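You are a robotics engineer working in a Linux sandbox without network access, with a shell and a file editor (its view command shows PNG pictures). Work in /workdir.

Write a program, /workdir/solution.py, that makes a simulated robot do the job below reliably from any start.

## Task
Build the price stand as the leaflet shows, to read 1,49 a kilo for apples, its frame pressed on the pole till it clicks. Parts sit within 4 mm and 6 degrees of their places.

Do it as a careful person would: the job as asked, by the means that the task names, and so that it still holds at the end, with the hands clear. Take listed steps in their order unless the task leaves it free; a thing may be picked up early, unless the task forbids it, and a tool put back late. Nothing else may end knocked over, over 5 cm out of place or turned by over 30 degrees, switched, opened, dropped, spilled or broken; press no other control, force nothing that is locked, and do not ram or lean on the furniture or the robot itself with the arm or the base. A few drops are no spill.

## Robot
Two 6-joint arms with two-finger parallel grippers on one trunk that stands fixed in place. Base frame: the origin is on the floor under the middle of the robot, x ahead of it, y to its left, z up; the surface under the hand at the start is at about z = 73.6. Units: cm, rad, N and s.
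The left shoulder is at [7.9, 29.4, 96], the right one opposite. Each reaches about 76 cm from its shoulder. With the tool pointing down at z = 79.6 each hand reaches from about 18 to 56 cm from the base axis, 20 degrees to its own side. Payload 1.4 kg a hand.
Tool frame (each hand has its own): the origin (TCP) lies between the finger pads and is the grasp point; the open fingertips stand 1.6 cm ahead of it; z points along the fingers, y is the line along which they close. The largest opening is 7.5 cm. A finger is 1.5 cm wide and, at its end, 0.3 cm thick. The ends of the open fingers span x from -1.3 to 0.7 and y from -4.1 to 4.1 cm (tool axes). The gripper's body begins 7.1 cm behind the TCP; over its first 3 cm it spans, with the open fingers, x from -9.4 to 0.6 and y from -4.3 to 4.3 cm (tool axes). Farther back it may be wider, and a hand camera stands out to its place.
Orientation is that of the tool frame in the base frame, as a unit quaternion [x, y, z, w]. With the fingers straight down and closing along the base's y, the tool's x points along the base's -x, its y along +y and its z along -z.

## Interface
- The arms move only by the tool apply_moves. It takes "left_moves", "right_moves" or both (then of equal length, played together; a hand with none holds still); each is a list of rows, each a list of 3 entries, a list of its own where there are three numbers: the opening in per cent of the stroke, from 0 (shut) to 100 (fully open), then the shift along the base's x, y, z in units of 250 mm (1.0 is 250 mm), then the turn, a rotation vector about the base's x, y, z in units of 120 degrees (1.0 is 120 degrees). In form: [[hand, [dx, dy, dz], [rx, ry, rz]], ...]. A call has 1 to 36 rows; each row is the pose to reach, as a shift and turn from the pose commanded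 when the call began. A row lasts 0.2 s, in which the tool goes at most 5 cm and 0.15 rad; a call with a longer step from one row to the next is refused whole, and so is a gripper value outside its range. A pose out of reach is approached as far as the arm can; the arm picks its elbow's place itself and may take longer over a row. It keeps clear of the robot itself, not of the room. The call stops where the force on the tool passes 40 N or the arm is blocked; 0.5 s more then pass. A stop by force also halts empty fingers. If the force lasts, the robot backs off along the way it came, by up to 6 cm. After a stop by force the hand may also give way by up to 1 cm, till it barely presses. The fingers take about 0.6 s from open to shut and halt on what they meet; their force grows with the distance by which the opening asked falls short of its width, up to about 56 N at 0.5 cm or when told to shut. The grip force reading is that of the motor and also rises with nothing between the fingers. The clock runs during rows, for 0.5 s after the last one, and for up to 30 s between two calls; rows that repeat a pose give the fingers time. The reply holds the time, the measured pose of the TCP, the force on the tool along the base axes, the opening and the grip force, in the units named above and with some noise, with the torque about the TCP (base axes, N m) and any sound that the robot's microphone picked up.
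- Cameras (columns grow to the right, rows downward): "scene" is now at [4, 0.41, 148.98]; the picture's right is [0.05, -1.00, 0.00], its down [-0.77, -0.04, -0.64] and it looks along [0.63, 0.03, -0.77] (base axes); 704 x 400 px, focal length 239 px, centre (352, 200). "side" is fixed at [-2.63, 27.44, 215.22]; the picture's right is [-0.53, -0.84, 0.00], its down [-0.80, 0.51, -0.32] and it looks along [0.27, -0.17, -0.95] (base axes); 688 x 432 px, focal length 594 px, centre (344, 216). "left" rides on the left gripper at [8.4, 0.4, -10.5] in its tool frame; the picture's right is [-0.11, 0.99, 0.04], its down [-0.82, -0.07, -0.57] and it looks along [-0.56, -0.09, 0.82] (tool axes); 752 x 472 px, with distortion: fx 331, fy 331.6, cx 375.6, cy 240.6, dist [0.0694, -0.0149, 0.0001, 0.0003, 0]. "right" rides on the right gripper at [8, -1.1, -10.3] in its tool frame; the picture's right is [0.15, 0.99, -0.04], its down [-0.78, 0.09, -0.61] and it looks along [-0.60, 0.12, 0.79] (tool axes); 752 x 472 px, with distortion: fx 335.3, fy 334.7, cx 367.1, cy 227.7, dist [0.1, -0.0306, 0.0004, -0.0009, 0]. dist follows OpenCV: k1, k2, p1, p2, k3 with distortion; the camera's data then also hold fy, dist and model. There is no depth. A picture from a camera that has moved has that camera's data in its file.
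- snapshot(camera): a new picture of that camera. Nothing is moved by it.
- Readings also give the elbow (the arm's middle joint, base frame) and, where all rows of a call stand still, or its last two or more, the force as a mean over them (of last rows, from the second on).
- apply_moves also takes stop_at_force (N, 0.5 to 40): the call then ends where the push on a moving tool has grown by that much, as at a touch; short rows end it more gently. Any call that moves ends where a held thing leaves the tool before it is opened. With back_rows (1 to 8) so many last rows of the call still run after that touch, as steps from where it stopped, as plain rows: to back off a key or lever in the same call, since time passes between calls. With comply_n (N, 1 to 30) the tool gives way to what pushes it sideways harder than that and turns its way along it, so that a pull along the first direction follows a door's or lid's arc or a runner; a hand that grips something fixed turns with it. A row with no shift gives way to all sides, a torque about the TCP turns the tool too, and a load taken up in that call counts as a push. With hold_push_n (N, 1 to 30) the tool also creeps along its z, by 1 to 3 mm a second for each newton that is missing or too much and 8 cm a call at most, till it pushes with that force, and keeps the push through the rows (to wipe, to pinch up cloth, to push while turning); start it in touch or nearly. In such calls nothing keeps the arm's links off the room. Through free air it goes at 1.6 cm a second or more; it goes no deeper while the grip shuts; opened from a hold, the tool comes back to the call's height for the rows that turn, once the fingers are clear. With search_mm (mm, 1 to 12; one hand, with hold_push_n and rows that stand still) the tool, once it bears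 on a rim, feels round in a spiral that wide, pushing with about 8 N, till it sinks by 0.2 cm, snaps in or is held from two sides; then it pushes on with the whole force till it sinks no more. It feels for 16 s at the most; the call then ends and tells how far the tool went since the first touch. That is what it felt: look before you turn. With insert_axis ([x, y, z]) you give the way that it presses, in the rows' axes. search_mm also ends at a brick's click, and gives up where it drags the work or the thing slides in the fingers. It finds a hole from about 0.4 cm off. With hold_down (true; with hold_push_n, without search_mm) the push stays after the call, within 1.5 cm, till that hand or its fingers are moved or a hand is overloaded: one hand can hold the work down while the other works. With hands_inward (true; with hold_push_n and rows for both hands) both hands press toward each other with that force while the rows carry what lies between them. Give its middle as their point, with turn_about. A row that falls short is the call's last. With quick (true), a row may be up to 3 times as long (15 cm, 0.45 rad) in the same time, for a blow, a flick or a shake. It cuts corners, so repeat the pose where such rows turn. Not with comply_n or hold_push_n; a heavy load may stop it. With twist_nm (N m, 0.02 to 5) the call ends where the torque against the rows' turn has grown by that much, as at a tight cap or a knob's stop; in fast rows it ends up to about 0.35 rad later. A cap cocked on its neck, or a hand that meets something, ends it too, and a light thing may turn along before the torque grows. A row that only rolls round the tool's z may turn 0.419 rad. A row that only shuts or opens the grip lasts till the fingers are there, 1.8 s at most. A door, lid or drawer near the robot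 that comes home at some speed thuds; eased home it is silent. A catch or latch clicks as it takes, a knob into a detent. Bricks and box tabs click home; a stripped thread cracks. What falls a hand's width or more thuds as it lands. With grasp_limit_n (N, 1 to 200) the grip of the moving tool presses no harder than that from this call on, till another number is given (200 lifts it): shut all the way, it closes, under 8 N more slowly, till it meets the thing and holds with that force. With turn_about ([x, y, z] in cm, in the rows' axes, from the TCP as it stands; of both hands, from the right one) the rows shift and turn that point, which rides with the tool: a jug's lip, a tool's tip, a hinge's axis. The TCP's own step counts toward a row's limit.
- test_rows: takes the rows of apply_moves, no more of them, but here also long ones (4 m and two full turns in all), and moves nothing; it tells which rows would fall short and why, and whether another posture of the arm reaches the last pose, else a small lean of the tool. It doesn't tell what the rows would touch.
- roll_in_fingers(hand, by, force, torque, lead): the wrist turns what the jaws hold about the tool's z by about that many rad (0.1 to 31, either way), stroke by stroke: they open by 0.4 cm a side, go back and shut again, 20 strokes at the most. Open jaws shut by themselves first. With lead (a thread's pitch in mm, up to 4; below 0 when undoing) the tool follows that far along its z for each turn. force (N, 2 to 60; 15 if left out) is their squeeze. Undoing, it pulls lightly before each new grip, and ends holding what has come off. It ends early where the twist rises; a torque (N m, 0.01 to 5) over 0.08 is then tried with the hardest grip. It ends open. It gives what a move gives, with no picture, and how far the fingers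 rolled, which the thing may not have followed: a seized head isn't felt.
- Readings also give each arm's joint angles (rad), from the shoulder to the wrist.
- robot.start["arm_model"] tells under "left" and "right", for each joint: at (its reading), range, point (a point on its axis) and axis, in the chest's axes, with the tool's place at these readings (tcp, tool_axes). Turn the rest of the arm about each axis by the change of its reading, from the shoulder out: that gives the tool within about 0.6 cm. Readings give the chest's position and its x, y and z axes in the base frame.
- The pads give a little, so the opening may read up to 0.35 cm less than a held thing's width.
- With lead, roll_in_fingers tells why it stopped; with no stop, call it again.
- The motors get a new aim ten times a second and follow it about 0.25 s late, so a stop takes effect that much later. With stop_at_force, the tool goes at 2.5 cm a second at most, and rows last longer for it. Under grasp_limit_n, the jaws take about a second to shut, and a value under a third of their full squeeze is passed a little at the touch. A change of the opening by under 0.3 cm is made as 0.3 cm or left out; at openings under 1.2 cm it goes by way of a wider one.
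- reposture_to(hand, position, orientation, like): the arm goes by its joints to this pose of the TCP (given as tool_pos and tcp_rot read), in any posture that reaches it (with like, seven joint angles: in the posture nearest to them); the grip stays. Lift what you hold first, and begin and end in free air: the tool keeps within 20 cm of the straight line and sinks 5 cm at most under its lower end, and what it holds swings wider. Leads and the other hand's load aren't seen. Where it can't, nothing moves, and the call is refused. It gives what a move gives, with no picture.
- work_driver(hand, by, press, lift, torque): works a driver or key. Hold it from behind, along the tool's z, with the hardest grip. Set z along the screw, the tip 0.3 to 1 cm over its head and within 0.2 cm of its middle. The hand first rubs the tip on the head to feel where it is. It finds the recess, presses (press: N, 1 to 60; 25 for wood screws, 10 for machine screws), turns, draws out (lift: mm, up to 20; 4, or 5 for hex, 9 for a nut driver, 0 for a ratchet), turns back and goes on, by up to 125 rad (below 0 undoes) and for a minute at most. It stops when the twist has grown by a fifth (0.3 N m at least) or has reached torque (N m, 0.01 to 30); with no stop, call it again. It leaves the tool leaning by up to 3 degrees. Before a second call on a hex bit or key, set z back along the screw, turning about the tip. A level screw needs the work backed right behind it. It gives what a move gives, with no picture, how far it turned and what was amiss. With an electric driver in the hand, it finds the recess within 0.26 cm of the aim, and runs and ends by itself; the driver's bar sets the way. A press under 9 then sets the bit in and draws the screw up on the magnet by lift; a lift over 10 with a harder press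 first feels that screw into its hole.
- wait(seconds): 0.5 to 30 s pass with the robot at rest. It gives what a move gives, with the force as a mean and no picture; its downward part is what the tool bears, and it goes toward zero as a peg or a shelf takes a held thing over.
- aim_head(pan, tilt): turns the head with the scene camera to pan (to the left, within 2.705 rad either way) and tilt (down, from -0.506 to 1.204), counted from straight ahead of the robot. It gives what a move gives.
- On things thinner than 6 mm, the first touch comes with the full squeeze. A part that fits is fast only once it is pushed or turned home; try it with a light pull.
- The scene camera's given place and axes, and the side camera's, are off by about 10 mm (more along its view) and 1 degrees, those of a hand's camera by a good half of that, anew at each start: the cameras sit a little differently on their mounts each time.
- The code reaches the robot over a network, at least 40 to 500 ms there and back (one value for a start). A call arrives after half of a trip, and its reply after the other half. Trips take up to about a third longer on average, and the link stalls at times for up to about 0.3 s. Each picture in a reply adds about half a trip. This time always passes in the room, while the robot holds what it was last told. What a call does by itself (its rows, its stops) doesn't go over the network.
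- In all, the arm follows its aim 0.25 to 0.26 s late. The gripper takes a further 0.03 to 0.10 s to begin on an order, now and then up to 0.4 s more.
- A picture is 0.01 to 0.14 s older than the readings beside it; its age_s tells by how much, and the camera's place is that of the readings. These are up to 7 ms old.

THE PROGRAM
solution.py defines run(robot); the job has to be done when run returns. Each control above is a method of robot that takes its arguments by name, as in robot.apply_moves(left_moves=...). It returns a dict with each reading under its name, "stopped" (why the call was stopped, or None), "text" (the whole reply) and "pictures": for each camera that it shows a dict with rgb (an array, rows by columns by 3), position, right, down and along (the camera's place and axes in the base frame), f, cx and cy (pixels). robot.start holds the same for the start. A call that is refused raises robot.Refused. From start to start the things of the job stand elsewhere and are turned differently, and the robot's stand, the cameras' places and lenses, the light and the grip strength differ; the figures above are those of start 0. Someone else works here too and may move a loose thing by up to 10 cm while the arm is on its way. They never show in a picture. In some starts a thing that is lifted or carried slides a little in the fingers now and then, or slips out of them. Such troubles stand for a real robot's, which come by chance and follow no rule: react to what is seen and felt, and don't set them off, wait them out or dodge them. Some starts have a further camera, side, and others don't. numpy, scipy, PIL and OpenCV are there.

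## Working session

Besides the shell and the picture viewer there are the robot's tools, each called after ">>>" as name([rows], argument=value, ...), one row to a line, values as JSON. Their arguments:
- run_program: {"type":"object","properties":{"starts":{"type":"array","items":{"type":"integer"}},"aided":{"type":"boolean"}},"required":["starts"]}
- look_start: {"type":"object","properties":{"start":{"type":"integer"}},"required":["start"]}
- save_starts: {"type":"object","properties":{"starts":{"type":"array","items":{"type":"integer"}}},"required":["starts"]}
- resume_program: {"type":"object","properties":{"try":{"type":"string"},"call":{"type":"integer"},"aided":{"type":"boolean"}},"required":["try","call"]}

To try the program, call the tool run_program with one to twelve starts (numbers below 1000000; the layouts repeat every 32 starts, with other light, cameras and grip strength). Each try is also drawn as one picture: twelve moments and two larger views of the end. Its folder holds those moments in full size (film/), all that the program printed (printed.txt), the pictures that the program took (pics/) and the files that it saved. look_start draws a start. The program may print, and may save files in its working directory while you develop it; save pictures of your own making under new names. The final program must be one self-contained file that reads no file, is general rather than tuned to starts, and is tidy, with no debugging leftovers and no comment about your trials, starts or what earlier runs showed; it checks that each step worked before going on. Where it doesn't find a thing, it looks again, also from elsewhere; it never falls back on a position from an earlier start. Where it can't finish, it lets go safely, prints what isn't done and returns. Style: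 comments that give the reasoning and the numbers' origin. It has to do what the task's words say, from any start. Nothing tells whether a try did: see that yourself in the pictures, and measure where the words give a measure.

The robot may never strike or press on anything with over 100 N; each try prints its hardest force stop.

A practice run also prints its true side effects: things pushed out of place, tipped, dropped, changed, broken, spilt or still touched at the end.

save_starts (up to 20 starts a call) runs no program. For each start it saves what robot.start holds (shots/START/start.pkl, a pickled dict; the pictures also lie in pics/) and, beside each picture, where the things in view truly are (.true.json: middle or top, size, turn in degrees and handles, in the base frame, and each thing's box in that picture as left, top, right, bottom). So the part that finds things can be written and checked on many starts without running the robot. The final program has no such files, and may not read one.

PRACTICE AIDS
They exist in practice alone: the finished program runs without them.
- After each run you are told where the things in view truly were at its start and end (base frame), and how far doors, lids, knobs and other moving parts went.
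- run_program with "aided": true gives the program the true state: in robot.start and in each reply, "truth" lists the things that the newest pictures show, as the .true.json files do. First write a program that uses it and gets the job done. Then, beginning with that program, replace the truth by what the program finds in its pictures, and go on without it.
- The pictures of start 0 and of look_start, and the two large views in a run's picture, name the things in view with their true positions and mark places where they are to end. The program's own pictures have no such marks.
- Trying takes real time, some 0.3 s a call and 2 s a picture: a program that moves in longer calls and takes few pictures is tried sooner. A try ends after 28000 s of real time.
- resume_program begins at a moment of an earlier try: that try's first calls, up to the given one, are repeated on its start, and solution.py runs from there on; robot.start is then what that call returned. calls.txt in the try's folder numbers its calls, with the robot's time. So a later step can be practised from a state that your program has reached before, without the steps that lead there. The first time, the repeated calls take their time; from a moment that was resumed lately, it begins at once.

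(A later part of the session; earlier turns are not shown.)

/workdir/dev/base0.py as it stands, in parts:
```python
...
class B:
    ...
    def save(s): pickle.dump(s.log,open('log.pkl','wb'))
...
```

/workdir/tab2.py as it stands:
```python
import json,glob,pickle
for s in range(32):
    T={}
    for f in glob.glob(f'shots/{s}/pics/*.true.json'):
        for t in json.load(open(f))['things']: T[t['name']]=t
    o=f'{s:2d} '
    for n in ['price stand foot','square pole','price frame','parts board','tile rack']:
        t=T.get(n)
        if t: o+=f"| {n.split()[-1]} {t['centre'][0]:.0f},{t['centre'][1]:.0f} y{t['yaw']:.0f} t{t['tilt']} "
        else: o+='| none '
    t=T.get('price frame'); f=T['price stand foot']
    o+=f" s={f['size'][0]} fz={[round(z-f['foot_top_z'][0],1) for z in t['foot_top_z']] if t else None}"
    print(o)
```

```bash
cd /workdir; sed -i 's/for s in range(32):/import sys\nfor s in map(int,sys.argv[1:]):/; s/o=f.{s:2d} ./o=f"{s:2d} ({s%32}) {len(glob.glob(f'"'"'shots\/{s}\/pics\/*.true.json'"'"'))}cams "/' tab2.py; python3 tab2.py 32 33 34 43 44 48 56 64 65 75 1003 1004 50011 50012 777 778 779 780 781 782
python3 - <<'E'
import json,glob
for s in range(32):
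    T={}
    for f in glob.glob(f'shots/{s}/pics/*.true.json'):
        for t in json.load(open(f))['things']: T[t['name']]=t
    r=T['tile rack'];b=T['parts board'];c=T['apple card']
    import numpy as np
    a=np.radians(r['yaw']);M=np.array([[np.cos(a),np.sin(a)],[-np.sin(a),np.cos(a)]]);sc=r['size'][0]/21
    o=''
    for n,t in sorted(T.items()):
        if n.endswith(' tile'):
            q=M@(np.array(t['centre'][:2])-r['centre'][:2])/sc
            o+=f"{n.split()[-2][:4]}({q[0]:.1f},{q[1]:.1f},{(t['yaw']-r['yaw']+90)%360-90:.0f},{t['tilt']}) "
    print(s,o,'card',(c['yaw']-b['yaw']+90)%360-90,c['tilt'])
E
```

```text
32 (0) 4cams | foot 42,10 y-28 t0 | pole 41,26 y-90 t0 | frame 36,46 y-48 t90 | board 40,37 y-87 t0 | rack 45,-20 y-76 t0  s=12.5 fz=[1.0, 3.1]
33 (1) 4cams | foot 41,-0 y-21 t0 | pole 51,10 y-167 t0 | frame 40,26 y-130 t94 | board 50,21 y-86 t0 | rack 47,-30 y-99 t0  s=12.9 fz=[-0.1, 3.7]
34 (2) 4cams | foot 40,0 y159 t0 | pole 47,15 y0 t0 | frame 38,34 y15 t94 | board 46,26 y-85 t0 | rack 50,-20 y-54 t0  s=13.1 fz=[-0.1, 4.0]
43 (11) 4cams | foot 51,1 y175 t0 | pole 46,15 y-81 t0 | frame 74,32 y93 t90 | board 46,26 y-89 t0 | rack 42,-24 y-78 t0  s=12.6 fz=[0.0, 2.1]
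44 (12) 4cams | foot 46,-3 y-3 t0 | pole 51,17 y-84 t0 | frame 66,23 y92 t90 | board 52,28 y-91 t0 | none  s=13.3 fz=[0.0, 2.3]
48 (16) 4cams | foot 45,2 y-135 t0 | pole 44,16 y-99 t0 | frame 58,24 y87 t90 | board 45,29 y-94 t0 | rack 46,-25 y-127 t0  s=14.1 fz=[0.0, 2.4]
56 (24) 4cams | foot 49,7 y40 t0 | pole 42,25 y80 t0 | frame 66,21 y92 t90 | board 44,36 y-100 t0 | rack 47,-16 y-88 t0  s=12.9 fz=[0.0, 2.2]
64 (0) 4cams | foot 42,10 y-28 t0 | pole 41,26 y-90 t0 | frame 36,46 y-48 t90 | board 40,37 y-87 t0 | rack 45,-20 y-76 t0  s=12.5 fz=[1.0, 3.1]
65 (1) 4cams | foot 41,-0 y-21 t0 | pole 51,10 y-167 t0 | frame 40,26 y-130 t94 | board 50,21 y-86 t0 | rack 47,-30 y-99 t0  s=12.9 fz=[-0.1, 3.7]
75 (11) 4cams | foot 51,1 y175 t0 | pole 46,15 y-81 t0 | frame 74,32 y93 t90 | board 46,26 y-89 t0 | rack 42,-24 y-78 t0  s=12.6 fz=[0.0, 2.1]
1003 (11) 4cams | foot 51,1 y175 t0 | pole 46,15 y-81 t0 | frame 74,32 y93 t90 | board 46,26 y-89 t0 | rack 42,-24 y-78 t0  s=12.6 fz=[0.0, 2.1]
1004 (12) 4cams | foot 46,-3 y-3 t0 | pole 51,17 y-84 t0 | frame 66,23 y92 t90 | board 52,28 y-91 t0 | rack 56,-28 y-79 t0  s=13.3 fz=[0.0, 2.3]
50011 (27) 4cams | foot 58,8 y93 t0 | pole 52,20 y105 t0 | frame 40,40 y-22 t95 | board 50,30 y-76 t0 | rack 50,-21 y-85 t0  s=12.3 fz=[-0.1, 3.9]
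50012 (28) 4cams | foot 38,8 y11 t0 | pole 41,20 y69 t0 | frame 37,36 y11 t88 | board 45,30 y-111 t0 | rack 47,-22 y-46 t0  s=12.1 fz=[-0.1, 3.4]
777 (9) 4cams | foot 34,-6 y93 t0 | pole 47,9 y15 t0 | frame 35,20 y-32 t93 | board 45,20 y-78 t0 | rack 39,-30 y-69 t0  s=12.9 fz=[-0.1, 3.7]
778 (10) 4cams | foot 58,8 y134 t0 | pole 47,24 y-110 t0 | frame 35,25 y-108 t90 | board 50,36 y-104 t0 | rack 46,-18 y-79 t0  s=13.5 fz=[0.0, 2.3]
779 (11) 4cams | foot 51,1 y175 t0 | pole 46,15 y-81 t0 | frame 74,32 y93 t90 | board 46,26 y-89 t0 | rack 42,-24 y-78 t0  s=12.6 fz=[0.0, 2.1]
780 (12) 4cams | foot 46,-3 y-3 t0 | pole 51,17 y-84 t0 | frame 66,23 y92 t90 | board 52,28 y-91 t0 | rack 56,-28 y-79 t0  s=13.3 fz=[0.0, 2.3]
781 (13) 4cams | foot 52,-3 y2 t0 | pole 47,20 y174 t0 | frame 36,32 y-41 t93 | board 46,31 y-87 t0 | rack 47,-24 y-88 t0  s=13.3 fz=[-0.1, 3.7]
782 (14) 4cams | foot 38,9 y4 t0 | pole 42,21 y92 t0 | frame 32,31 y103 t83 | board 41,33 y-82 t0 | rack 39,-14 y-72 t0  s=13.3 fz=[-0.3, 3.5]
0 four(7.3,3.8,0,3) nine(-7.2,-3.9,0,3) one(7.2,-3.9,0,3) seve(-0.0,-4.0,0,3) six(-0.0,3.9,0,3) kilo(-7.6,5.2,-9,4)  card 0.0 3
1 four(7.2,3.8,0,3) nine(-6.5,5.0,178,2) one(-7.1,-3.9,0,3) seve(0.0,-3.9,0,3) six(0.1,3.9,0,3) kilo(7.2,-3.9,180,3)  card 0.0 3
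2 four(7.2,4.1,0,3) nine(-7.2,-3.9,0,3) one(7.2,-3.9,0,3) seve(-0.0,-3.9,0,3) six(0.1,4.1,0,3) kilo(-7.2,4.1,0,3)  card 0.0 3
3 four(7.2,4.2,0,3) nine(-7.3,-3.8,0,3) one(7.1,-3.9,0,3) seve(-0.1,-3.9,0,3) six(-0.0,4.2,0,3) kilo(-7.2,4.2,0,3)  card 0.0 3
4 four(7.2,4.0,0,0) nine(-7.2,-3.8,0,3) one(7.1,-3.9,0,3) seve(-0.0,-3.8,0,3) six(0.0,3.8,0,3) kilo(-7.2,3.9,0,3)  card 0.0 3
5 four(7.2,3.9,0,3) nine(-7.1,-4.1,0,3) one(7.3,-4.1,0,3) seve(0.1,-4.2,0,3) six(0.0,3.9,0,3) kilo(-7.2,3.8,0,3)  card 0.0 3
6 four(7.2,3.8,0,3) nine(-7.2,-4.2,0,3) one(7.2,-3.8,0,3) seve(0.0,-4.1,0,3) six(-0.0,4.1,0,3) kilo(-7.3,4.1,0,3)  card 0.0 3
7 four(7.1,3.9,0,3) nine(-7.2,-3.9,0,3) one(7.2,-4.0,-1,0) seve(-0.0,-3.8,0,3) six(-0.1,3.9,0,3) kilo(-7.2,3.8,0,3)  card 0.0 3
8 four(7.2,3.9,0,3) nine(-7.1,-4.0,0,3) one(7.2,-3.9,0,3) seve(0.0,-3.9,0,3) six(-0.1,3.8,0,3) kilo(-7.3,3.8,0,3)  card 0.0 3
9 four(7.3,3.8,0,3) nine(-7.2,-3.8,0,3) one(7.2,-3.9,0,3) seve(0.0,-3.9,0,3) six(0.1,3.8,0,3) kilo(-7.1,3.9,0,3)  card 0.0 3
10 four(7.2,3.8,0,3) nine(-7.2,-3.9,0,3) one(7.2,-3.9,0,3) seve(0.0,-3.9,0,3) six(0.0,4.1,0,3) kilo(-7.1,4.1,0,3)  card 0.0 3
11 four(7.3,3.8,0,3) nine(-7.1,3.8,0,3) one(7.3,-4.2,0,3) seve(0.1,-4.1,0,3) six(0.1,3.9,0,3) kilo(-8.2,-2.9,6,7)  card 0.0 3
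12 four(7.2,3.9,0,3) nine(-7.2,-4.1,0,3) one(7.2,-4.1,0,3) seve(0.0,-4.1,0,3) kilo(-7.2,4.2,0,3)  card 0.0 3
13 four(7.2,3.9,0,3) nine(-7.2,-4.2,0,3) one(7.3,-3.9,0,3) seve(0.0,-4.2,0,3) six(0.0,4.1,0,3) kilo(-7.2,4.1,0,3)  card 0.0 3
14 four(7.2,3.9,0,3) nine(-7.2,-4.0,0,3) one(7.3,-3.9,0,3) seve(0.0,-4.1,0,3) six(0.0,4.2,0,3) kilo(-7.2,4.2,0,3)  card 0.0 3
15 four(7.2,3.8,0,3) nine(-7.2,-3.9,0,3) one(-7.2,3.9,180,3) seve(0.0,-3.9,0,3) six(0.0,3.8,0,3) kilo(7.2,-3.9,180,3)  card 0.0 3
16 four(7.3,3.9,0,3) nine(-7.2,-4.1,0,3) one(7.2,-3.9,0,3) seve(0.1,-4.1,0,3) six(0.0,4.1,0,3) kilo(-7.2,4.1,0,3)  card 0.0 3
17 four(7.3,3.8,0,3) nine(-7.2,-4.1,0,3) one(7.3,-4.2,0,3) seve(-0.0,-4.2,0,3) six(0.1,3.8,0,3) kilo(-7.2,3.9,0,3)  card 0.0 3
18 four(7.2,3.8,0,3) nine(-7.3,-4.2,0,3) one(7.1,-4.2,0,3) seve(-0.1,-4.2,0,3) six(0.0,4.1,0,3) kilo(-7.2,4.1,0,3)  card 0.0 3
19 four(7.2,4.2,0,3) nine(-7.2,-3.9,1,0) one(7.2,-3.8,0,3) seve(-0.0,-3.9,0,3) six(-0.0,4.1,0,3) kilo(-7.2,4.2,0,3)  card -9.0 3
20 four(7.2,3.8,0,3) nine(-7.2,-3.8,0,3) one(7.1,-4.0,0,3) seve(-0.1,-3.9,0,3) six(0.0,4.1,0,3) kilo(-7.2,4.2,0,3)  card 0.0 3
21 four(7.2,3.8,0,3) nine(-7.2,-4.2,0,3) one(7.2,-4.1,0,3) seve(0.0,-4.2,0,3) six(0.0,3.9,0,3) kilo(-7.2,3.9,0,3)  card 0.0 3
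22 four(7.2,4.2,0,3) nine(-7.2,-4.2,0,3) one(7.2,-3.8,0,3) seve(-0.0,-4.1,0,3) six(-0.1,4.1,0,3) kilo(-7.2,4.1,0,3)  card 0.0 3
23 four(7.2,3.9,0,3) nine(-7.3,-3.9,0,3) one(7.1,-3.9,0,3) seve(-0.0,-3.8,0,3) six(0.0,3.9,0,3) kilo(-7.2,3.9,0,3)  card 0.0 3
24 four(7.2,3.8,0,3) nine(-7.3,-3.9,0,3) one(7.1,-4.0,0,3) seve(-0.0,-3.9,0,3) six(-0.1,3.8,0,3) kilo(-7.2,3.9,0,3)  card 0.0 3
25 four(7.2,4.0,0,3) nine(-7.2,-3.9,0,3) one(7.2,-3.8,0,3) seve(0.0,-3.8,0,3) kilo(-7.2,3.9,0,3)  card 0.0 3
26 four(7.2,3.9,0,3) nine(-7.1,-3.8,0,3) one(7.2,-3.8,0,3) seve(0.1,-3.8,0,3) six(0.0,3.9,0,3) kilo(-7.2,3.9,0,3)  card 0.0 3
27 four(7.1,3.9,0,3) nine(-7.2,-3.9,0,3) one(7.2,-3.8,0,3) seve(-0.0,-3.9,0,3) six(-0.1,3.8,0,3) kilo(-7.3,3.8,0,3)  card 0.0 3
28 four(7.2,3.9,0,3) nine(-7.2,-3.9,0,3) one(7.2,-3.8,0,3) seve(-0.0,-3.9,0,3) six(0.0,3.9,0,3) kilo(-7.2,3.8,0,3)  card 0.0 3
29 four(7.3,3.9,0,3) nine(-7.2,-4.1,0,3) one(7.2,-3.9,0,3) seve(-0.0,-4.1,0,3) six(0.0,4.1,0,3) kilo(-7.2,4.2,0,3)  card 0.0 3
30 four(7.1,3.9,0,3) nine(-7.3,-3.9,0,3) one(7.2,-3.9,0,3) seve(-0.0,-3.9,0,3) six(-0.0,4.1,0,3) kilo(-7.2,4.1,0,3)  card 0.0 3
31 four(7.2,3.9,0,3) nine(-7.1,-3.9,0,3) one(7.2,-3.9,0,3) seve(-0.0,-3.8,0,3) six(0.0,4.1,0,3) kilo(-7.1,4.1,0,3)  card 0.0 3
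```

```bash
cd /workdir; cat > dev/kin.py <<'E'
import numpy as np, pickle
from scipy.spatial.transform import Rotation as Rot
A=np.array
def rv(v): return Rot.from_rotvec(v).as_matrix()
for s in (0,5,9):
  d=pickle.load(open(f'shots/{s}/start.pkl','rb'))
  for h in('left','right'):
    m=d['arm_model'][h]; P=A(m['point']);X=A(m['axis']);q=A(m['at']);tcp=A(m['tcp']);R=A(m['tool_axes']).T
    # bring to zero configuration
    for j in range(7):
        if j==2: continue
        M=rv(-q[j]*X[j]/np.linalg.norm(X[j]))
        for k in range(j+1,7): P[k]=P[j]+M@(P[k]-P[j]); X[k]=M@X[k]
        tcp=P[j]+M@(tcp-P[j]);R=M@R
    print(s,h);print(np.round(np.c_[P,X],3)[[0,1,3,4,5,6]].tolist());print(np.round(tcp,2),np.round(R,3).tolist())
print(d['arm_model']['left']['range'],d['arm_model']['right']['range'])
for s in range(0,32,3):
  d=pickle.load(open(f'shots/{s}/start.pkl','rb'))
  for h in('left','right'):
    p=A(d[h+'_tool_pos']);R=Rot.from_quat(d[h+'_tcp_rot']).as_matrix();c=d['pictures'][h]
    print(s,h,np.round(R.T@(c['position']-p),2),np.round(R.T@c['along'],2),np.round(R.T@c['right'],2),c['f'],c['cx'],c['cy'],c['rgb'].shape)
  print(d['pictures']['scene']['f'],d['pictures']['scene']['rgb'].shape,d['pictures']['scene']['position'])
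E
python3 dev/kin.py; python3 - <<'E'
from PIL import Image
W=Image.new('RGB',(704*2,400*3))
for i,s in enumerate([5,11,16,21,23,7]):
    W.paste(Image.open(f'/workdir/shots/{s}/pics/000_scene.png'),((i%2)*704,(i//2)*400))
W.save('/workdir/pics/m.png')
E
```

```text
0 left
[[6.0, 30.0, -4.09, 0.0, 0.0, -1.0], [8.002, 29.997, 0.0, 0.0, 1.0, 0.0], [8.005, 29.998, 26.396, 0.0, 1.0, 0.0], [2.002, 29.996, 50.889, 0.0, 1.0, -0.0], [-1.953, 29.997, 58.293, -1.0, 0.0, 0.0], [2.003, 26.47, 58.299, 0.0, 1.0, -0.0]]
[ 6.4  13.36 58.3 ] [[1.0, 0.0, -0.0], [-0.0, -0.0, -1.0], [-0.0, 1.0, 0.0]]
0 right
[[6.0, -30.0, -4.09, 0.0, 0.0, 1.0], [7.996, -29.997, 0.0, 0.0, 1.0, 0.0], [7.996, -29.996, 26.403, 0.0, 1.0, -0.0], [1.995, -29.993, 50.913, 0.0, 1.0, 0.0], [-1.954, -29.996, 58.323, 1.0, -0.0, -0.0], [2.004, -26.475, 58.327, 0.0, 1.0, -0.0]]
[  6.4  -13.37  58.33] [[1.0, -0.0, 0.0], [-0.0, -0.0, 1.0], [-0.0, -1.0, -0.0]]
5 left
[[6.0, 30.0, -4.09, 0.0, 0.0, -1.0], [8.003, 30.0, 0.0, -0.0, 1.0, 0.0], [8.001, 30.003, 26.403, -0.0, 1.0, -0.0], [2.008, 29.993, 50.902, -0.0, 1.0, -0.0], [-1.944, 30.002, 58.298, -1.0, -0.0, 0.0], [2.0, 26.475, 58.295, -0.0, 1.0, -0.0]]
[ 6.4  13.37 58.3 ] [[1.0, 0.0, 0.0], [-0.0, 0.0, -1.0], [-0.0, 1.0, 0.0]]
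5 right
[[6.0, -30.0, -4.09, 0.0, 0.0, 1.0], [7.999, -29.993, -0.0, 0.0, 1.0, 0.0], [7.998, -29.994, 26.397, 0.0, 1.0, -0.0], [1.994, -30.0, 50.897, 0.0, 1.0, 0.0], [-1.957, -29.997, 58.296, 1.0, -0.0, 0.0], [1.997, -26.466, 58.293, 0.0, 1.0, -0.0]]
[  6.39 -13.37  58.29] [[1.0, 0.0, 0.0], [-0.0, -0.0, 1.0], [-0.0, -1.0, -0.0]]
9 left
[[6.0, 30.0, -4.09, 0.0, 0.0, -1.0], [8.004, 30.001, 0.0, 0.0, 1.0, 0.0], [8.0, 30.001, 26.397, 0.0, 1.0, -0.0], [1.995, 30.001, 50.897, 0.0, 1.0, -0.0], [-1.956, 29.995, 58.299, -1.0, 0.0, -0.0], [1.997, 26.463, 58.307, -0.0, 1.0, -0.0]]
[ 6.4  13.37 58.3 ] [[1.0, -0.0, 0.0], [-0.0, 0.0, -1.0], [0.0, 1.0, 0.0]]
9 right
[[6.0, -30.0, -4.09, 0.0, 0.0, 1.0], [7.999, -29.993, 0.0, 0.0, 1.0, 0.0], [7.998, -29.999, 26.401, 0.0, 1.0, -0.0], [1.998, -30.003, 50.905, 0.0, 1.0, -0.0], [-1.949, -29.995, 58.307, 1.0, -0.0, -0.0], [1.998, -26.464, 58.316, 0.0, 1.0, -0.0]]
[  6.39 -13.37  58.31] [[1.0, -0.0, 0.0], [-0.0, -0.0, 1.0], [-0.0, -1.0, -0.0]]
[[-2.58309, 3.01942], [-1.53589, 2.05949], [0.0, 0.0], [0.03491, 3.05433], [-1.53589, 1.53589], [0.03491, 3.10669], [-2.05949, 2.05949]] [[-2.58309, 3.01942], [-1.53589, 2.05949], [0.0, 0.0], [0.03491, 3.05433], [-1.53589, 1.53589], [0.03491, 3.10669], [-2.05949, 2.05949]]
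0 left [  8.44   0.36 -10.45] [-0.57 -0.09  0.82] [-0.11  0.99  0.04] 331.0 375.6 240.6 (472, 752, 3)
0 right [  7.92  -1.09 -10.33] [-0.6   0.12  0.79] [ 0.15  0.99 -0.04] 335.3 367.1 227.7 (472, 752, 3)
238.6 (400, 704, 3) [  4.     0.41 148.98]
3 left [  8.3    0.69 -10.04] [-0.63 -0.12  0.76] [-0.09  0.99  0.08] 341.9 353.8 223.5 (472, 752, 3)
3 right [  8.34  -1.28 -10.44] [-0.65  0.1   0.75] [ 0.15  0.99 -0.01] 276.4 388.2 237.3 (472, 752, 3)
244.6 (400, 704, 3) [  2.59   1.8  147.63]
6 left [  8.37   0.48 -10.23] [-0.59 -0.05  0.8 ] [-0.16  0.98 -0.06] 317.5 388.5 232.6 (472, 752, 3)
6 right [  8.05  -0.59 -10.47] [-0.57  0.08  0.82] [ 0.12  0.99 -0.01] 261.4 376.0 236.8 (472, 752, 3)
275.1 (400, 704, 3) [  3.11   0.25 147.94]
9 left [  8.29   1.32 -10.15] [-0.55 -0.09  0.83] [-0.06  1.    0.06] 300.1 361.5 221.8 (472, 752, 3)
9 right [  7.98  -1.12 -10.27] [-0.66  0.1   0.75] [ 0.1   0.99 -0.05] 320.7 398.6 244.4 (472, 752, 3)
307.8 (400, 704, 3) [  3.21   0.22 148.04]
12 left [  8.97   0.68 -10.37] [-0.56  0.01  0.83] [-0.09  0.99 -0.07] 317.6 358.7 239.7 (472, 752, 3)
12 right [ 8.15 -0.67 -9.95] [-0.58 -0.01  0.81] [0.07 1.   0.06] 321.4 388.2 240.5 (472, 752, 3)
302.2 (400, 704, 3) [  3.31   0.19 148.15]
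15 left [  8.47   0.35 -10.12] [-0.62 -0.03  0.78] [-0.14  0.99 -0.07] 276.2 385.3 235.0 (472, 752, 3)
15 right [ 7.65 -0.33 -9.97] [-0.57  0.05  0.82] [0.1  0.99 0.01] 319.4 378.3 230.5 (472, 752, 3)
266.8 (400, 704, 3) [  3.65   2.3  148.91]
18 left [  8.33   1.07 -10.  ] [-0.61 -0.13  0.78] [-0.14  0.99  0.05] 342.8 383.6 230.1 (472, 752, 3)
18 right [  7.79  -1.05 -10.3 ] [-0.61  0.03  0.79] [ 0.02  1.   -0.01] 317.6 377.0 246.9 (472, 752, 3)
255.2 (400, 704, 3) [  2.28   0.85 147.21]
21 left [  8.25   0.31 -10.32] [-0.56 -0.03  0.82] [-0.15  0.99 -0.06] 317.2 383.6 227.1 (472, 752, 3)
21 right [  8.36  -0.12 -10.27] [-0.65  0.11  0.75] [ 0.09  0.99 -0.07] 325.2 379.8 238.4 (472, 752, 3)
316.4 (400, 704, 3) [  3.09  -0.73 147.96]
24 left [ 7.85  0.66 -9.8 ] [-0.56 -0.06  0.83] [-0.1   0.99  0.01] 353.5 370.6 226.9 (472, 752, 3)
24 right [  8.47  -1.32 -10.33] [-0.62  0.02  0.79] [0.07 1.   0.03] 306.9 360.5 228.0 (472, 752, 3)
320.6 (400, 704, 3) [  3.26   1.71 148.3 ]
27 left [ 8.1   0.67 -9.85] [-0.6  -0.09  0.79] [-0.04  1.    0.08] 264.7 381.2 234.8 (472, 752, 3)
27 right [  7.94  -0.63 -10.16] [-0.65  0.1   0.75] [0.18 0.98 0.02] 272.8 373.2 237.7 (472, 752, 3)
277.0 (400, 704, 3) [  2.14   1.44 147.18]
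30 left [  8.19   0.16 -10.  ] [-0.57 -0.09  0.82] [-0.08  1.    0.05] 319.3 386.8 241.4 (472, 752, 3)
30 right [  8.18  -1.37 -10.15] [-0.63  0.05  0.77] [0.11 0.99 0.02] 294.3 372.0 242.3 (472, 752, 3)
288.8 (400, 704, 3) [  4.04  -0.38 149.03]
```

View /workdir/pics/m.png

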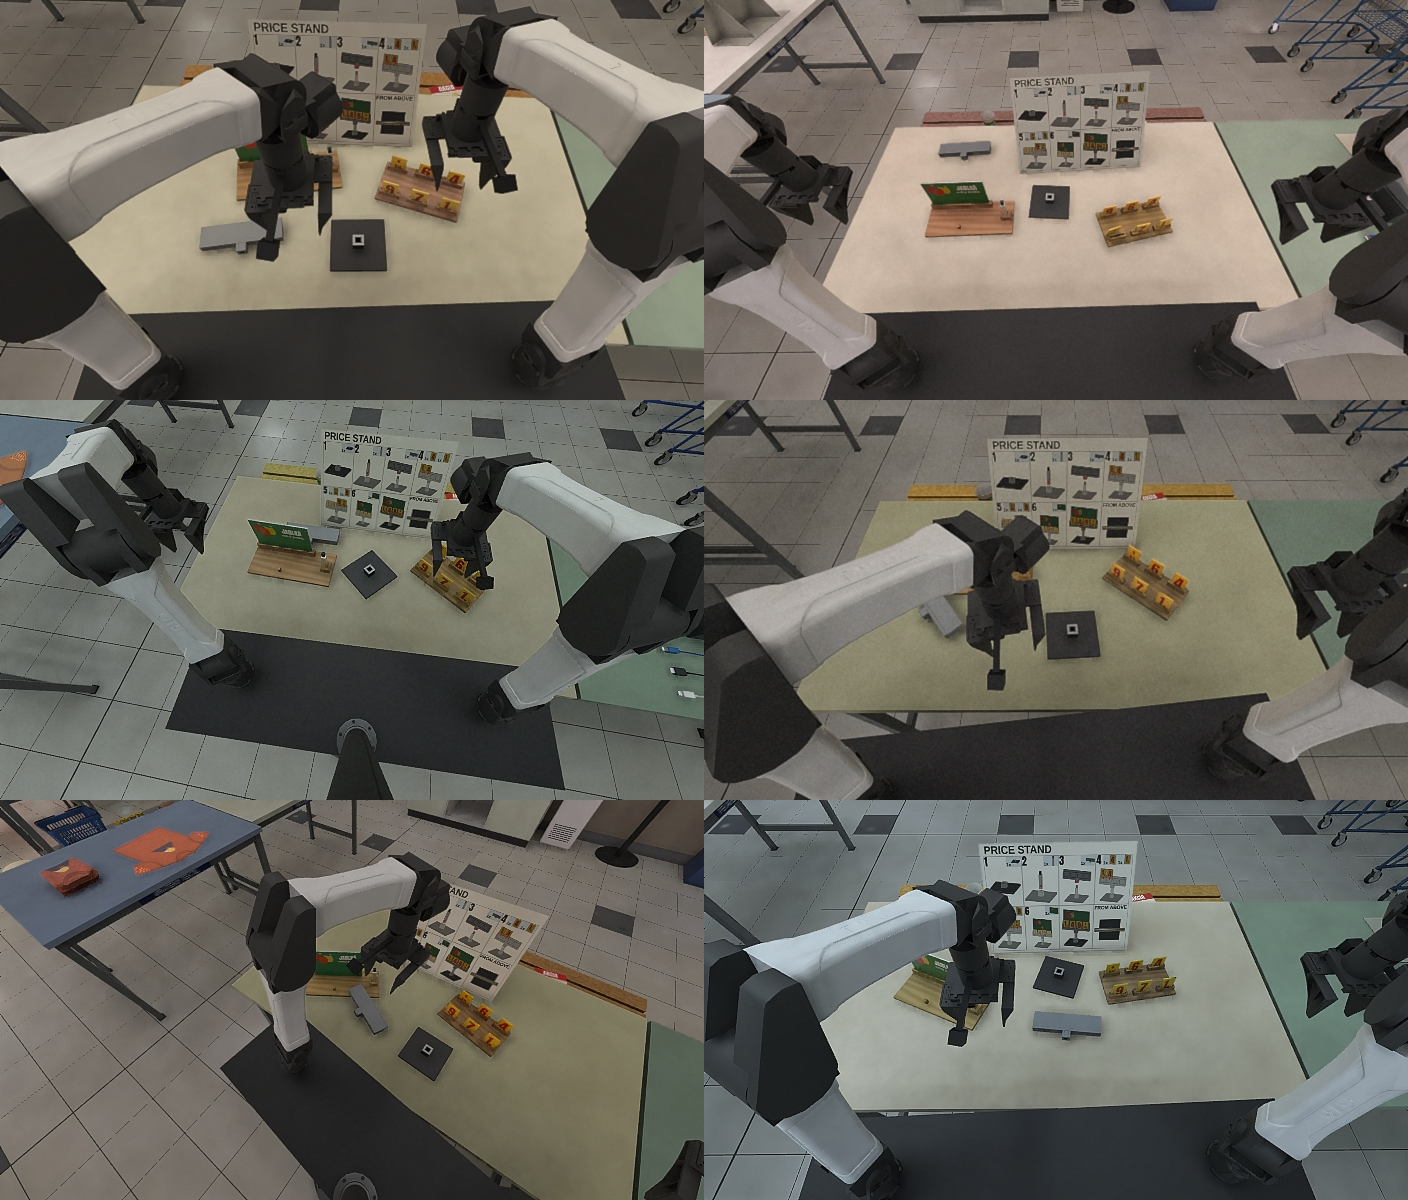

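```bash
cd /workdir; cat > dev/base1.py <<'E'
import numpy as np, pickle, cv2
from scipy.spatial.transform import Rotation as Rot
A=np.array
def rv(v): return Rot.from_rotvec(v).as_matrix()
def logR(R): return Rot.from_matrix(R).as_rotvec()
def Rx(a): c,s=np.cos(a),np.sin(a); return A([[1,0,0],[0,c,-s],[0,s,c]])
def Ry(a): c,s=np.cos(a),np.sin(a); return A([[c,0,s],[0,1,0],[-s,0,c]])
def Rz(a): c,s=np.cos(a),np.sin(a); return A([[c,-s,0],[s,c,0],[0,0,1]])
def T(R,p):
    M=np.eye(4);M[:3,:3]=R;M[:3,3]=p;return M
DOWN=np.diag([-1.,1,-1]); rad=np.radians
SIDE={'left':1,'right':-1}
LO=A([-2.5,-1.536,.035,-1.536,-1.536,-2.059]);HI=A([2.5,2.059,3.054,1.536,1.536,2.059])
def fk(h,q):
    a,b,c,d,e,f=q
    R=Rz(a)@Ry(b+c+d)@Rx(e)@Rz(f)
    W=A([6,30*SIDE[h],96])+Rz(a)@(A([2,0,0])+Ry(b)@[0,0,26.4]+Ry(b+c)@[-6,0,24.5]+Ry(b+c+d)@[0,0,7.4])
    return T(R,W+R@[4.4,0,16.63])
def ik(h,M,margin=.03):
    R=M[:3,:3];W=M[:3,3]-R@[4.4,0,16.63]-[6,30*SIDE[h],96]
    a=np.arctan2(W[1],W[0]);N=Rz(-a)@R
    e=-np.arcsin(np.clip(N[1,2],-1,1));ph=np.arctan2(N[0,2],N[2,2])%(2*np.pi);f=np.arctan2(N[1,0],N[1,1])
    r=np.hypot(W[0],W[1])-2-7.4*np.sin(ph);z=W[2]-7.4*np.cos(ph)
    L1,L2,off=26.4,np.hypot(6,24.5),np.arctan2(6,24.5)
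    k=(r*r+z*z-L1*L1-L2*L2)/(2*L1*L2)
    if abs(k)>.985: return None
    g=np.arccos(k);b=np.arctan2(r,z)-np.arctan2(L2*np.sin(g),L1+L2*np.cos(g));c=g+off
    q=A([a,b,c,ph-b-c,e,f])
    return q if np.all(q>LO+margin) and np.all(q<HI-margin) else None
def joints(h,r):
    q=r[h+'_joint angles'];s=SIDE[h]
    return A([-s*q[0],q[1],q[3],q[4],-s*(q[5]-np.pi/2),-s*q[6]])
def tool(h,r): return T(Rot.from_quat(r[h+'_tcp_rot']).as_matrix(),r[h+'_tool_pos'])
def camtool(st,h):
    c=st['pictures'][h];R=np.stack([c['right'],c['down'],c['along']],1);U,_,V=np.linalg.svd(R)
    return np.linalg.inv(tool(h,st))@T(U@V,c['position'])
class B:
    def __init__(s,robot):
        s.r=robot; s.last=robot.start; s.log=[('start',robot.start)]
        s.cmd={h:tool(h,s.last) for h in SIDE}; s.g={'left':100,'right':100}; s.truth={t['name']:t for t in robot.start.get('truth',[])}
    def play(s,h,Ms,g=None,quiet=False,**kw):
        g=s.g[h] if g is None else g
        for i in range(0,len(Ms),36):
            C=s.cmd[h];rows=[[g,list((M[:3,3]-C[:3,3])/25),list(logR(M[:3,:3]@C[:3,:3].T)/(2*np.pi/3))] for M in Ms[i:i+36]]
            s.last=s.r.apply_moves(**{h+'_moves':rows},**kw); s.cmd[h]=Ms[i:i+36][-1]; s.g[h]=g
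        s.log.append(('go',{k:v for k,v in s.last.items() if k!='pictures'},h,s.cmd[h]))
        M=tool(h,s.last);C=s.cmd[h]
        if not quiet: print(h,'go',np.round(C[:3,3],2),'err',np.round(M[:3,3]-C[:3,3],2),np.round(np.degrees(logR(M[:3,:3]@C[:3,:3].T)),1),'F',s.last[h+'_ft_force'],'w',s.last[h+'_width'],s.last['stopped'],'t',s.last['t'])
        return s.last
    def line(s,h,M,g=None,v=3.,w=.13,hold=0,**kw):
        C=s.cmd[h];d=M[:3,3]-C[:3,3];r=logR(M[:3,:3]@C[:3,:3].T)
        n=int(max(1,np.ceil(np.linalg.norm(d)/v),np.ceil(np.linalg.norm(r)/w)))
        return s.play(h,[T(rv(r*k/n)@C[:3,:3],C[:3,3]+d*k/n) for k in range(1,n+1)]+[M]*hold,g,**kw)
    def jgo(s,h,M,g=None,hold=2,**kw):
        q0=ik(h,s.cmd[h],-1);q1=ik(h,M)
        if q1 is None: print('NO IK',h,np.round(M,2)); return
        n=1
        while True:
            Ms=[fk(h,q0+(q1-q0)*k/n) for k in range(n+1)]
            if all(np.linalg.norm(a[:3,3]-b[:3,3])<4 and np.linalg.norm(logR(a[:3,:3]@b[:3,:3].T))<.13 for a,b in zip(Ms,Ms[1:])): break
            n+=1
        return s.play(h,Ms[1:]+[M]*hold,g,**kw)
    def fix(s,h,M,n=2,**kw):
        for _ in range(n):
            X=tool(h,s.last);C=s.cmd[h]
            s.line(h,T(M[:3,:3]@X[:3,:3].T@C[:3,:3],C[:3,3]+M[:3,3]-X[:3,3]),hold=1,**kw)
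    def grip(s,h,g,**kw): return s.play(h,[s.cmd[h]],g,**kw)
    def snap(s,c):
        r=s.r.snapshot(camera=c); s.log.append(('snap',r,c,s.last.get(c+'_width'),{k:v for k,v in s.last.items() if k not in('pictures','truth')}))
        s.truth.update({t['name']:t for t in r.get('truth',[])}); return r
    def save(s): pickle.dump(s.log,open('log.pkl','wb'))
    def look(s,h,campos,target,roll=0):
        z=A(target,float)-campos; z/=np.linalg.norm(z)
        x=np.cross([0,0,1.],z); x/=np.linalg.norm(x); y=np.cross(z,x)
        return T(np.stack([x,y,z],1)@Rz(roll),campos)@np.linalg.inv(camtool(s.r.start,h))
E
cat dev/base1.py > solution.py; cat >> solution.py <<'E'
def run(robot):
    b=B(robot)
    for h in SIDE: print(np.round(fk(h,joints(h,robot.start))-tool(h,robot.start),2)[:3,3],np.round(ik(h,tool(h,robot.start))-joints(h,robot.start),3))
    f=b.truth['price frame'];c=A(f['centre']);y=rad(f['yaw'])
    b.jgo('right',b.look('right',[30,-18,98],[39,-4,75])); b.snap('right')
    ax=A([np.cos(y),np.sin(y),0]);up=A([np.sin(y),-np.cos(y),0])
    p=c+ax*5.5+up*1.0
    R=Rz(y+np.pi)@DOWN
    if ik('left',T(R,p+[0,0,1])) is None: R=Rz(y)@DOWN
    b.jgo('left',T(R,p+[0,0,12]));b.snap('left')
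    b.line('left',T(R,p+[0,0,4]));b.fix('left',T(R,p+[0,0,4]));b.snap('left');b.snap('right')
    M=T(R,p+[0,0,.9]);b.fix('left',M,3);b.snap('left');b.snap('right')
    b.grip('left',0);b.snap('left');b.snap('right')
    b.line('left',T(R,p+[0,0,16]),v=2);b.snap('left')
    # stand it up: tool horizontal
    M=T(Ry(-np.pi/2)@R,[48,8,98]);print(ik('left',M));b.jgo('left',M);b.snap('left')
    tg=[48,3,98]
    for cp in ([34,-8,104],[38,-3,112],[42,-14,110],[46,-10,113],[36,-8,92]):
        if b.jgo('right',b.look('right',cp,A(tg)+[0,0,3])): b.snap('right')
    b.save()
E
```

```text
(no output)
```

>>> run_program(starts=[7], aided=true)

```text
start 7: the program ran to its end; ended at 31 s after 26 calls; force stops 0; side effects: none; picture: runs/006_start7/film.png
truly, at the start (base frame, cm): price stand foot middle [56.3, -3.2, 74.9], turned 160.0 degrees; square pole middle [45.7, 19.9, 78.3], turned -124.0 degrees; figure one tile middle [50.1, -32.7, 77.0], turned -84.0 degrees; figure four tile middle [57.5, -31.7, 77.0], turned -83.0 degrees; figure nine tile middle [48.5, -19.2, 77.0], turned -83.0 degrees; kilo tile middle [55.7, -18.3, 77.0], turned -83.0 degrees; apple card middle [55.4, 30.2, 80.2], turned -116.0 degrees; price frame middle [39.4, -4.4, 74.4], turned 82.0 degrees; parts board middle [50.4, 29.5, 74.9], turned -116.0 degrees; figure seven tile middle [49.4, -25.9, 77.0], turned -83.0 degrees; tile rack middle [53.0, -25.5, 74.7], turned -83.0 degrees; figure six tile middle [56.6, -25.0, 77.0], turned -83.0 degrees
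truly, at the end (base frame, cm): price stand foot middle [56.3, -3.2, 74.9], turned 160.0 degrees; square pole middle [45.7, 19.9, 78.3], turned -124.0 degrees; figure one tile middle [50.1, -32.7, 77.0], turned -84.0 degrees; figure four tile middle [57.5, -31.7, 77.0], turned -83.0 degrees; figure nine tile middle [48.5, -19.2, 77.0], turned -83.0 degrees; kilo tile middle [55.7, -18.3, 77.0], turned -83.0 degrees; apple card middle [55.4, 30.2, 80.2], turned -116.0 degrees; price frame middle [39.4, -4.4, 74.4], turned 82.0 degrees; figure seven tile middle [49.4, -25.9, 77.0], turned -83.0 degrees; leaflet middle [75.4, -3.9, 86.6], turned -91.0 degrees; figure six tile middle [56.6, -25.0, 77.0], turned -83.0 degrees; tile rack middle [53.0, -25.5, 74.7], turned -83.0 degrees; parts board middle [50.4, 29.5, 74.9], turned -116.0 degrees
[0.   0.01 0.02] [ 0.     0.002 -0.002  0.002  0.001  0.   ]
[-0.03 -0.02 -0.02] [ 0.001  0.001 -0.002  0.001 -0.     0.001]
right go [ 32.76 -11.16  87.02] err [-0.04  0.31  0.69] [1.4 0.1 0.7] F [0.9, 0.5, 1.8] w 7.5 None t 3.7
left go [41.16  0.91 86.4 ] err [-7.13  9.66  7.39] [-1.3 -1.5 72.1] F [-2.3, 1.7, -1.2] w 7.5 None t 5.8
left go [41.16  0.91 78.4 ] err [-7.36  9.75  8.17] [ 0.1 -0.9 71.6] F [0.1, -0.2, 0.5] w 7.5 None t 7.6
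left go [48.51 -8.85 70.23] err [-14.26  19.18  16.26] [ -1.3  -1.3 143.3] F [-0.7, -0.2, 0.1] w 7.5 None t 8.6
left go [ 55.42 -18.27  62.14] err [-21.17  28.6   24.35] [   0.7    2.1 -145.1] F [-0.3, -0.4, 0.9] w 7.5 None t 9.5
left go [ 62.32 -27.69  50.95] err [-28.07  38.02  35.54] [ -0.1   1.7 -73.4] F [-0.3, -0.1, 0.2] w 7.5 None t 11.2
left go [ 69.23 -37.11  39.76] err [-34.98  47.44  46.73] [-0.7  1.  -1.8] F [0.4, -1.0, 0.3] w 7.5 None t 12.3
left go [ 76.13 -46.54  28.57] err [-41.88  56.87  57.92] [-1.1  0.  69.8] F [-0.3, 0.3, 0.9] w 7.5 None t 13.2
left go [ 76.13 -46.54  28.57] err [-41.99  56.99  57.65] [-1.1  0.1 69.7] F [0.6, -0.1, 0.4] w 0.0 None t 15.4
left go [41.16  0.91 90.4 ] err [-17.35  23.25  12.16] [ 1.  -0.8 70.6] F [-0.4, -1.1, -1.1] w 0.0 None t 20.4
[-0.8044802   0.5406681   2.27188141 -1.24175319 -0.8044802   1.71042267]
left go [48.  8. 98.] err [-17.53  23.38  13.29] [-70.7  -1.5  -0. ] F [0.2, -1.2, 1.5] w 0.0 None t 25.0
right go [ 43.27   1.03 101.26] err [-0.46 -0.41 -2.27] [-2.4  3.2  0.5] F [0.3, -0.6, -0.7] w 7.5 None t 28.0
NO IK right [[-8.5000e-01 -5.2000e-01  8.0000e-02  4.5160e+01]
 [-5.2000e-01  8.5000e-01  3.0000e-02  2.9000e+00]
 [-8.0000e-02 -2.0000e-02 -1.0000e+00  1.0257e+02]
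 [ 0.0000e+00  0.0000e+00  0.0000e+00  1.0000e+00]]
NO IK right [[-3.0000e-01 -9.4000e-01  1.4000e-01  4.4530e+01]
 [-8.8000e-01  3.3000e-01  3.4000e-01 -2.6900e+00]
 [-3.6000e-01 -2.0000e-02 -9.3000e-01  1.0362e+02]
 [ 0.0000e+00  0.0000e+00  0.0000e+00  1.0000e+00]]
NO IK right [[-1.4000e-01 -9.9000e-01  3.0000e-02  4.6060e+01]
 [-9.9000e-01  1.4000e-01  9.0000e-02 -5.7000e-01]
 [-1.0000e-01 -2.0000e-02 -1.0000e+00  1.0372e+02]
 [ 0.0000e+00  0.0000e+00  0.0000e+00  1.0000e+00]]
right go [43.75  0.97 97.87] err [ 0.25  0.21 -1.03] [-0.9  1.6 -0.9] F [2.4, 2.3, -1.3] w 7.5 None t 30.7
```

```bash
cd /workdir; python3 - <<'E'
import pickle
L=pickle.load(open('runs/006_start7/log.pkl','rb'))
n=0
for l in L:
    if l[0]=='go':
        n+=1
        if n in(2,3): print(l[1]['text']);print([k for k in l[1]]);print()
E
```

```text
t: 5.8
left_tool_pos: [34.03, 10.57, 93.79]
left_tcp_rot: [0.224, 0.974, 0.002, 0.016]
left_ft_force: [-2.3, 1.7, -1.2]
left_moment: [-0.03, -0.04, 0.04]
left_width: 7.5
left_grasp_force: 0.1
left_joint angles: [0.595, 0.414, 0.0, 1.485, 1.213, 1.585, 0.143]
left_elbow: [16.4, 22.9, 120.19]
left hand out of reach, approached as far as the arm can: row 5 (row 5: the arm would meet the other arm; short by 1.4 cm and 0.14 rad)
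right_tool_pos: [32.74, -10.85, 87.71]
right_tcp_rot: [-0.489, 0.871, -0.022, -0.036]
right_ft_force: [-0.2, 0.6, 1.6]
right_moment: [-0.02, 0.03, -0.01]
right_width: 7.5
right_grasp_force: 0.0
right_joint angles: [0.682, 0.51, 0.0, 1.614, 1.098, 1.602, -0.339]
right_elbow: [17.6, -20.62, 119.0]
left joints allow a turn about the tool's z of: [0.698, 0.0]
chest position: [-0.01, -0.01, 95.98]
chest axes: [[1.0, 0.0, 0.0], [0.0, 1.0, 0.0], [0.0, 0.0, 1.0]]
head pan, tilt: [-0.054, 1.028]
['stopped', 'text', 't', 'left_tool_pos', 'left_tcp_rot', 'left_ft_force', 'left_moment', 'left_width', 'left_grasp_force', 'left_joint angles', 'left_elbow', 'left hand out of reach, approached as far as the arm can', 'right_tool_pos', 'right_tcp_rot', 'right_ft_force', 'right_moment', 'right_width', 'right_grasp_force', 'right_joint angles', 'right_elbow', "left joints allow a turn about the tool's z of", 'chest position', 'chest axes', 'head pan, tilt', 'truth']

t: 7.6
left_tool_pos: [33.8, 10.66, 86.57]
left_tcp_rot: [0.228, 0.974, 0.006, 0.004]
left_ft_force: [0.1, -0.2, 0.5]
left_moment: [0.05, 0.02, 0.01]
left_width: 7.5
left_grasp_force: 0.1
left_joint angles: [0.597, 0.492, 0.0, 1.667, 0.979, 1.585, 0.136]
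left_elbow: [18.02, 21.9, 119.31]
right_tool_pos: [32.74, -10.85, 87.71]
right_tcp_rot: [-0.489, 0.871, -0.022, -0.036]
right_ft_force: [0.4, 0.8, 0.9]
right_moment: [0.03, 0.04, 0.04]
right_width: 7.5
right_grasp_force: 0.1
right_joint angles: [0.682, 0.51, 0.0, 1.614, 1.098, 1.602, -0.339]
right_elbow: [17.6, -20.62, 119.0]
left joints allow a turn about the tool's z of: [0.0, -1.92]
chest position: [-0.01, -0.01, 95.98]
chest axes: [[1.0, 0.0, 0.0], [0.0, 1.0, 0.0], [0.0, 0.0, 1.0]]
head pan, tilt: [-0.054, 1.028]
['stopped', 'text', 't', 'left_tool_pos', 'left_tcp_rot', 'left_ft_force', 'left_moment', 'left_width', 'left_grasp_force', 'left_joint angles', 'left_elbow', 'right_tool_pos', 'right_tcp_rot', 'right_ft_force', 'right_moment', 'right_width', 'right_grasp_force', 'right_joint angles', 'right_elbow', "left joints allow a turn about the tool's z of", 'chest position', 'chest axes', 'head pan, tilt', 'truth']
```

View /workdir/runs/006_start7/film.png

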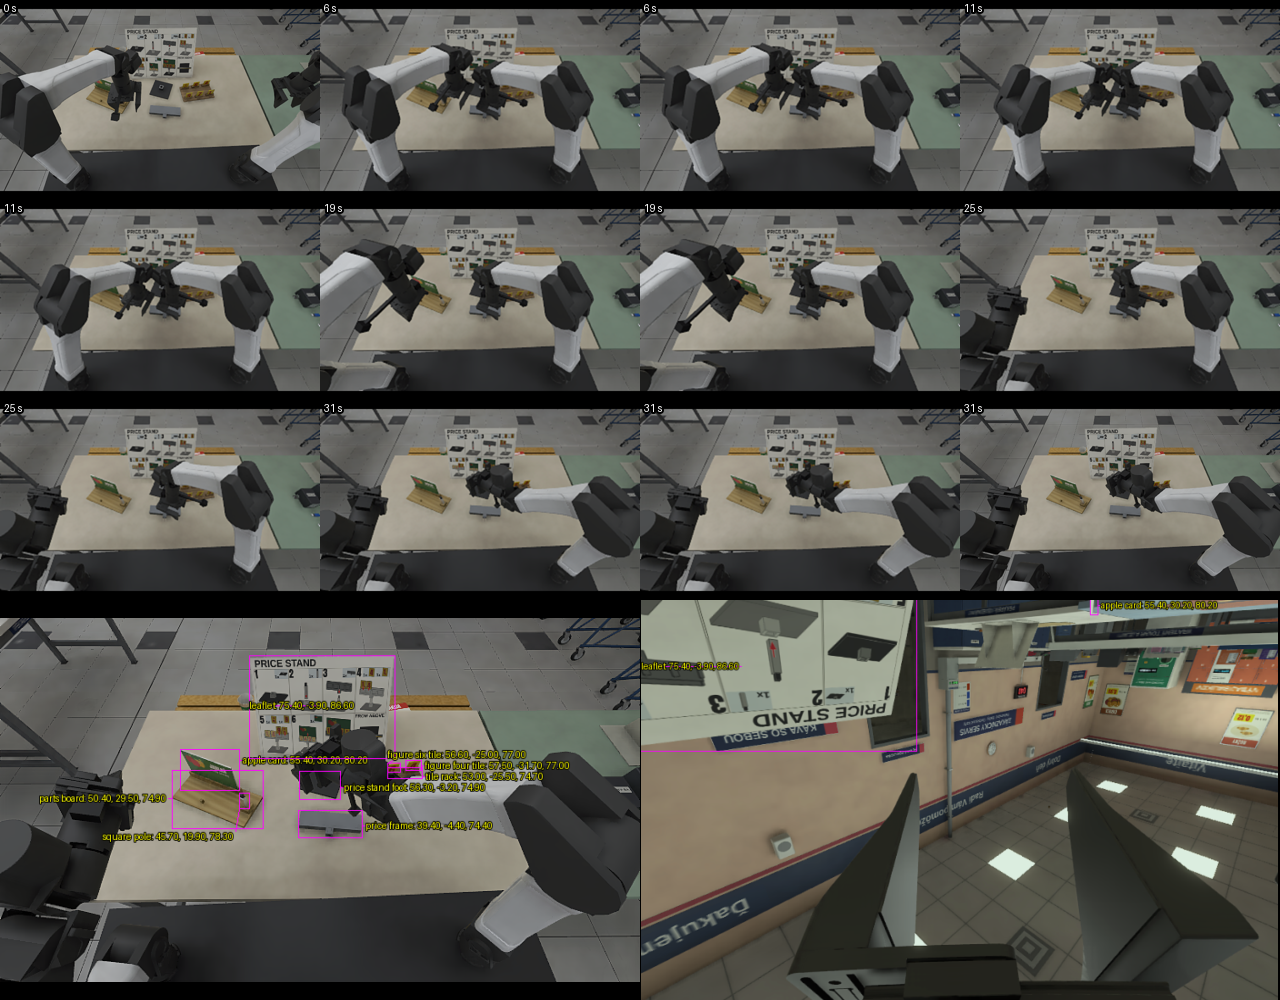

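```bash
cd /workdir; python3 - <<'E'
s=open('dev/base1.py').read()
s=s.replace("""s.cmd[h]=Ms[i:i+36][-1]; s.g[h]=g
""","""s.cmd[h]=Ms[i:i+36][-1]; s.g[h]=g
            short=[v for k,v in s.last.items() if 'out of reach' in k]
            if short or s.last['stopped']: print('SHORT',short,s.last['stopped']); s.cmd[h]=tool(h,s.last); break
""").replace("print('NO IK',h,np.round(M,2))","print('NO IK',h,np.round(M[:3,3],1))")
open('dev/base1.py','w').write(s)
E
cat dev/base1.py > solution.py; cat >> solution.py <<'E'
def run(robot):
    b=B(robot)
    f=b.truth['price frame'];c=A(f['centre']);y=rad(f['yaw'])
    ax=A([np.cos(y),np.sin(y),0]);up=A([np.sin(y),-np.cos(y),0])
    p=c+ax*5.5+up*1.0
    R=Rz(y)@DOWN
    b.jgo('left',T(R,p+[0,0,12]));b.snap('left')
    b.line('left',T(R,p+[0,0,4]));b.fix('left',T(R,p+[0,0,4]));b.snap('left')
    M=T(R,p+[0,0,.9]);b.fix('left',M,3);b.snap('left')
    b.grip('left',0);b.snap('left')
    b.line('left',T(R,p+[0,0,16]),v=2);b.snap('left')
    for yaw,pitch,P in ((-50,-75,[46,2,90]),(-75,-90,[42,0,100])):
        M=T(Rz(rad(yaw))@Ry(rad(pitch))@Rz(np.pi/2)@DOWN,P);print(ik('left',M));b.jgo('left',M);b.snap('left');b.snap('scene')
        tg=b.truth['price frame']['centre'];print(b.truth['price frame'])
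        for az in(-170,-135,-100,-65):
            for el in (-10,15,45,70):
                d=A([np.cos(rad(az))*np.cos(rad(el)),np.sin(rad(az))*np.cos(rad(el)),np.sin(rad(el))])
                M=b.look('right',tg+22*d,tg)
                C=M@camtool(robot.start,'right');M=C@T(Rx(rad(-20)),[0,0,0])@np.linalg.inv(camtool(robot.start,'right'))
                if ik('right',M) is not None and M[2,3]>82:
                    print(az,el);b.jgo('right',M); b.snap('right')
        b.jgo('right',T(DOWN,[30,-40,98]))
    b.save()
E
```

```text
(no output)
```

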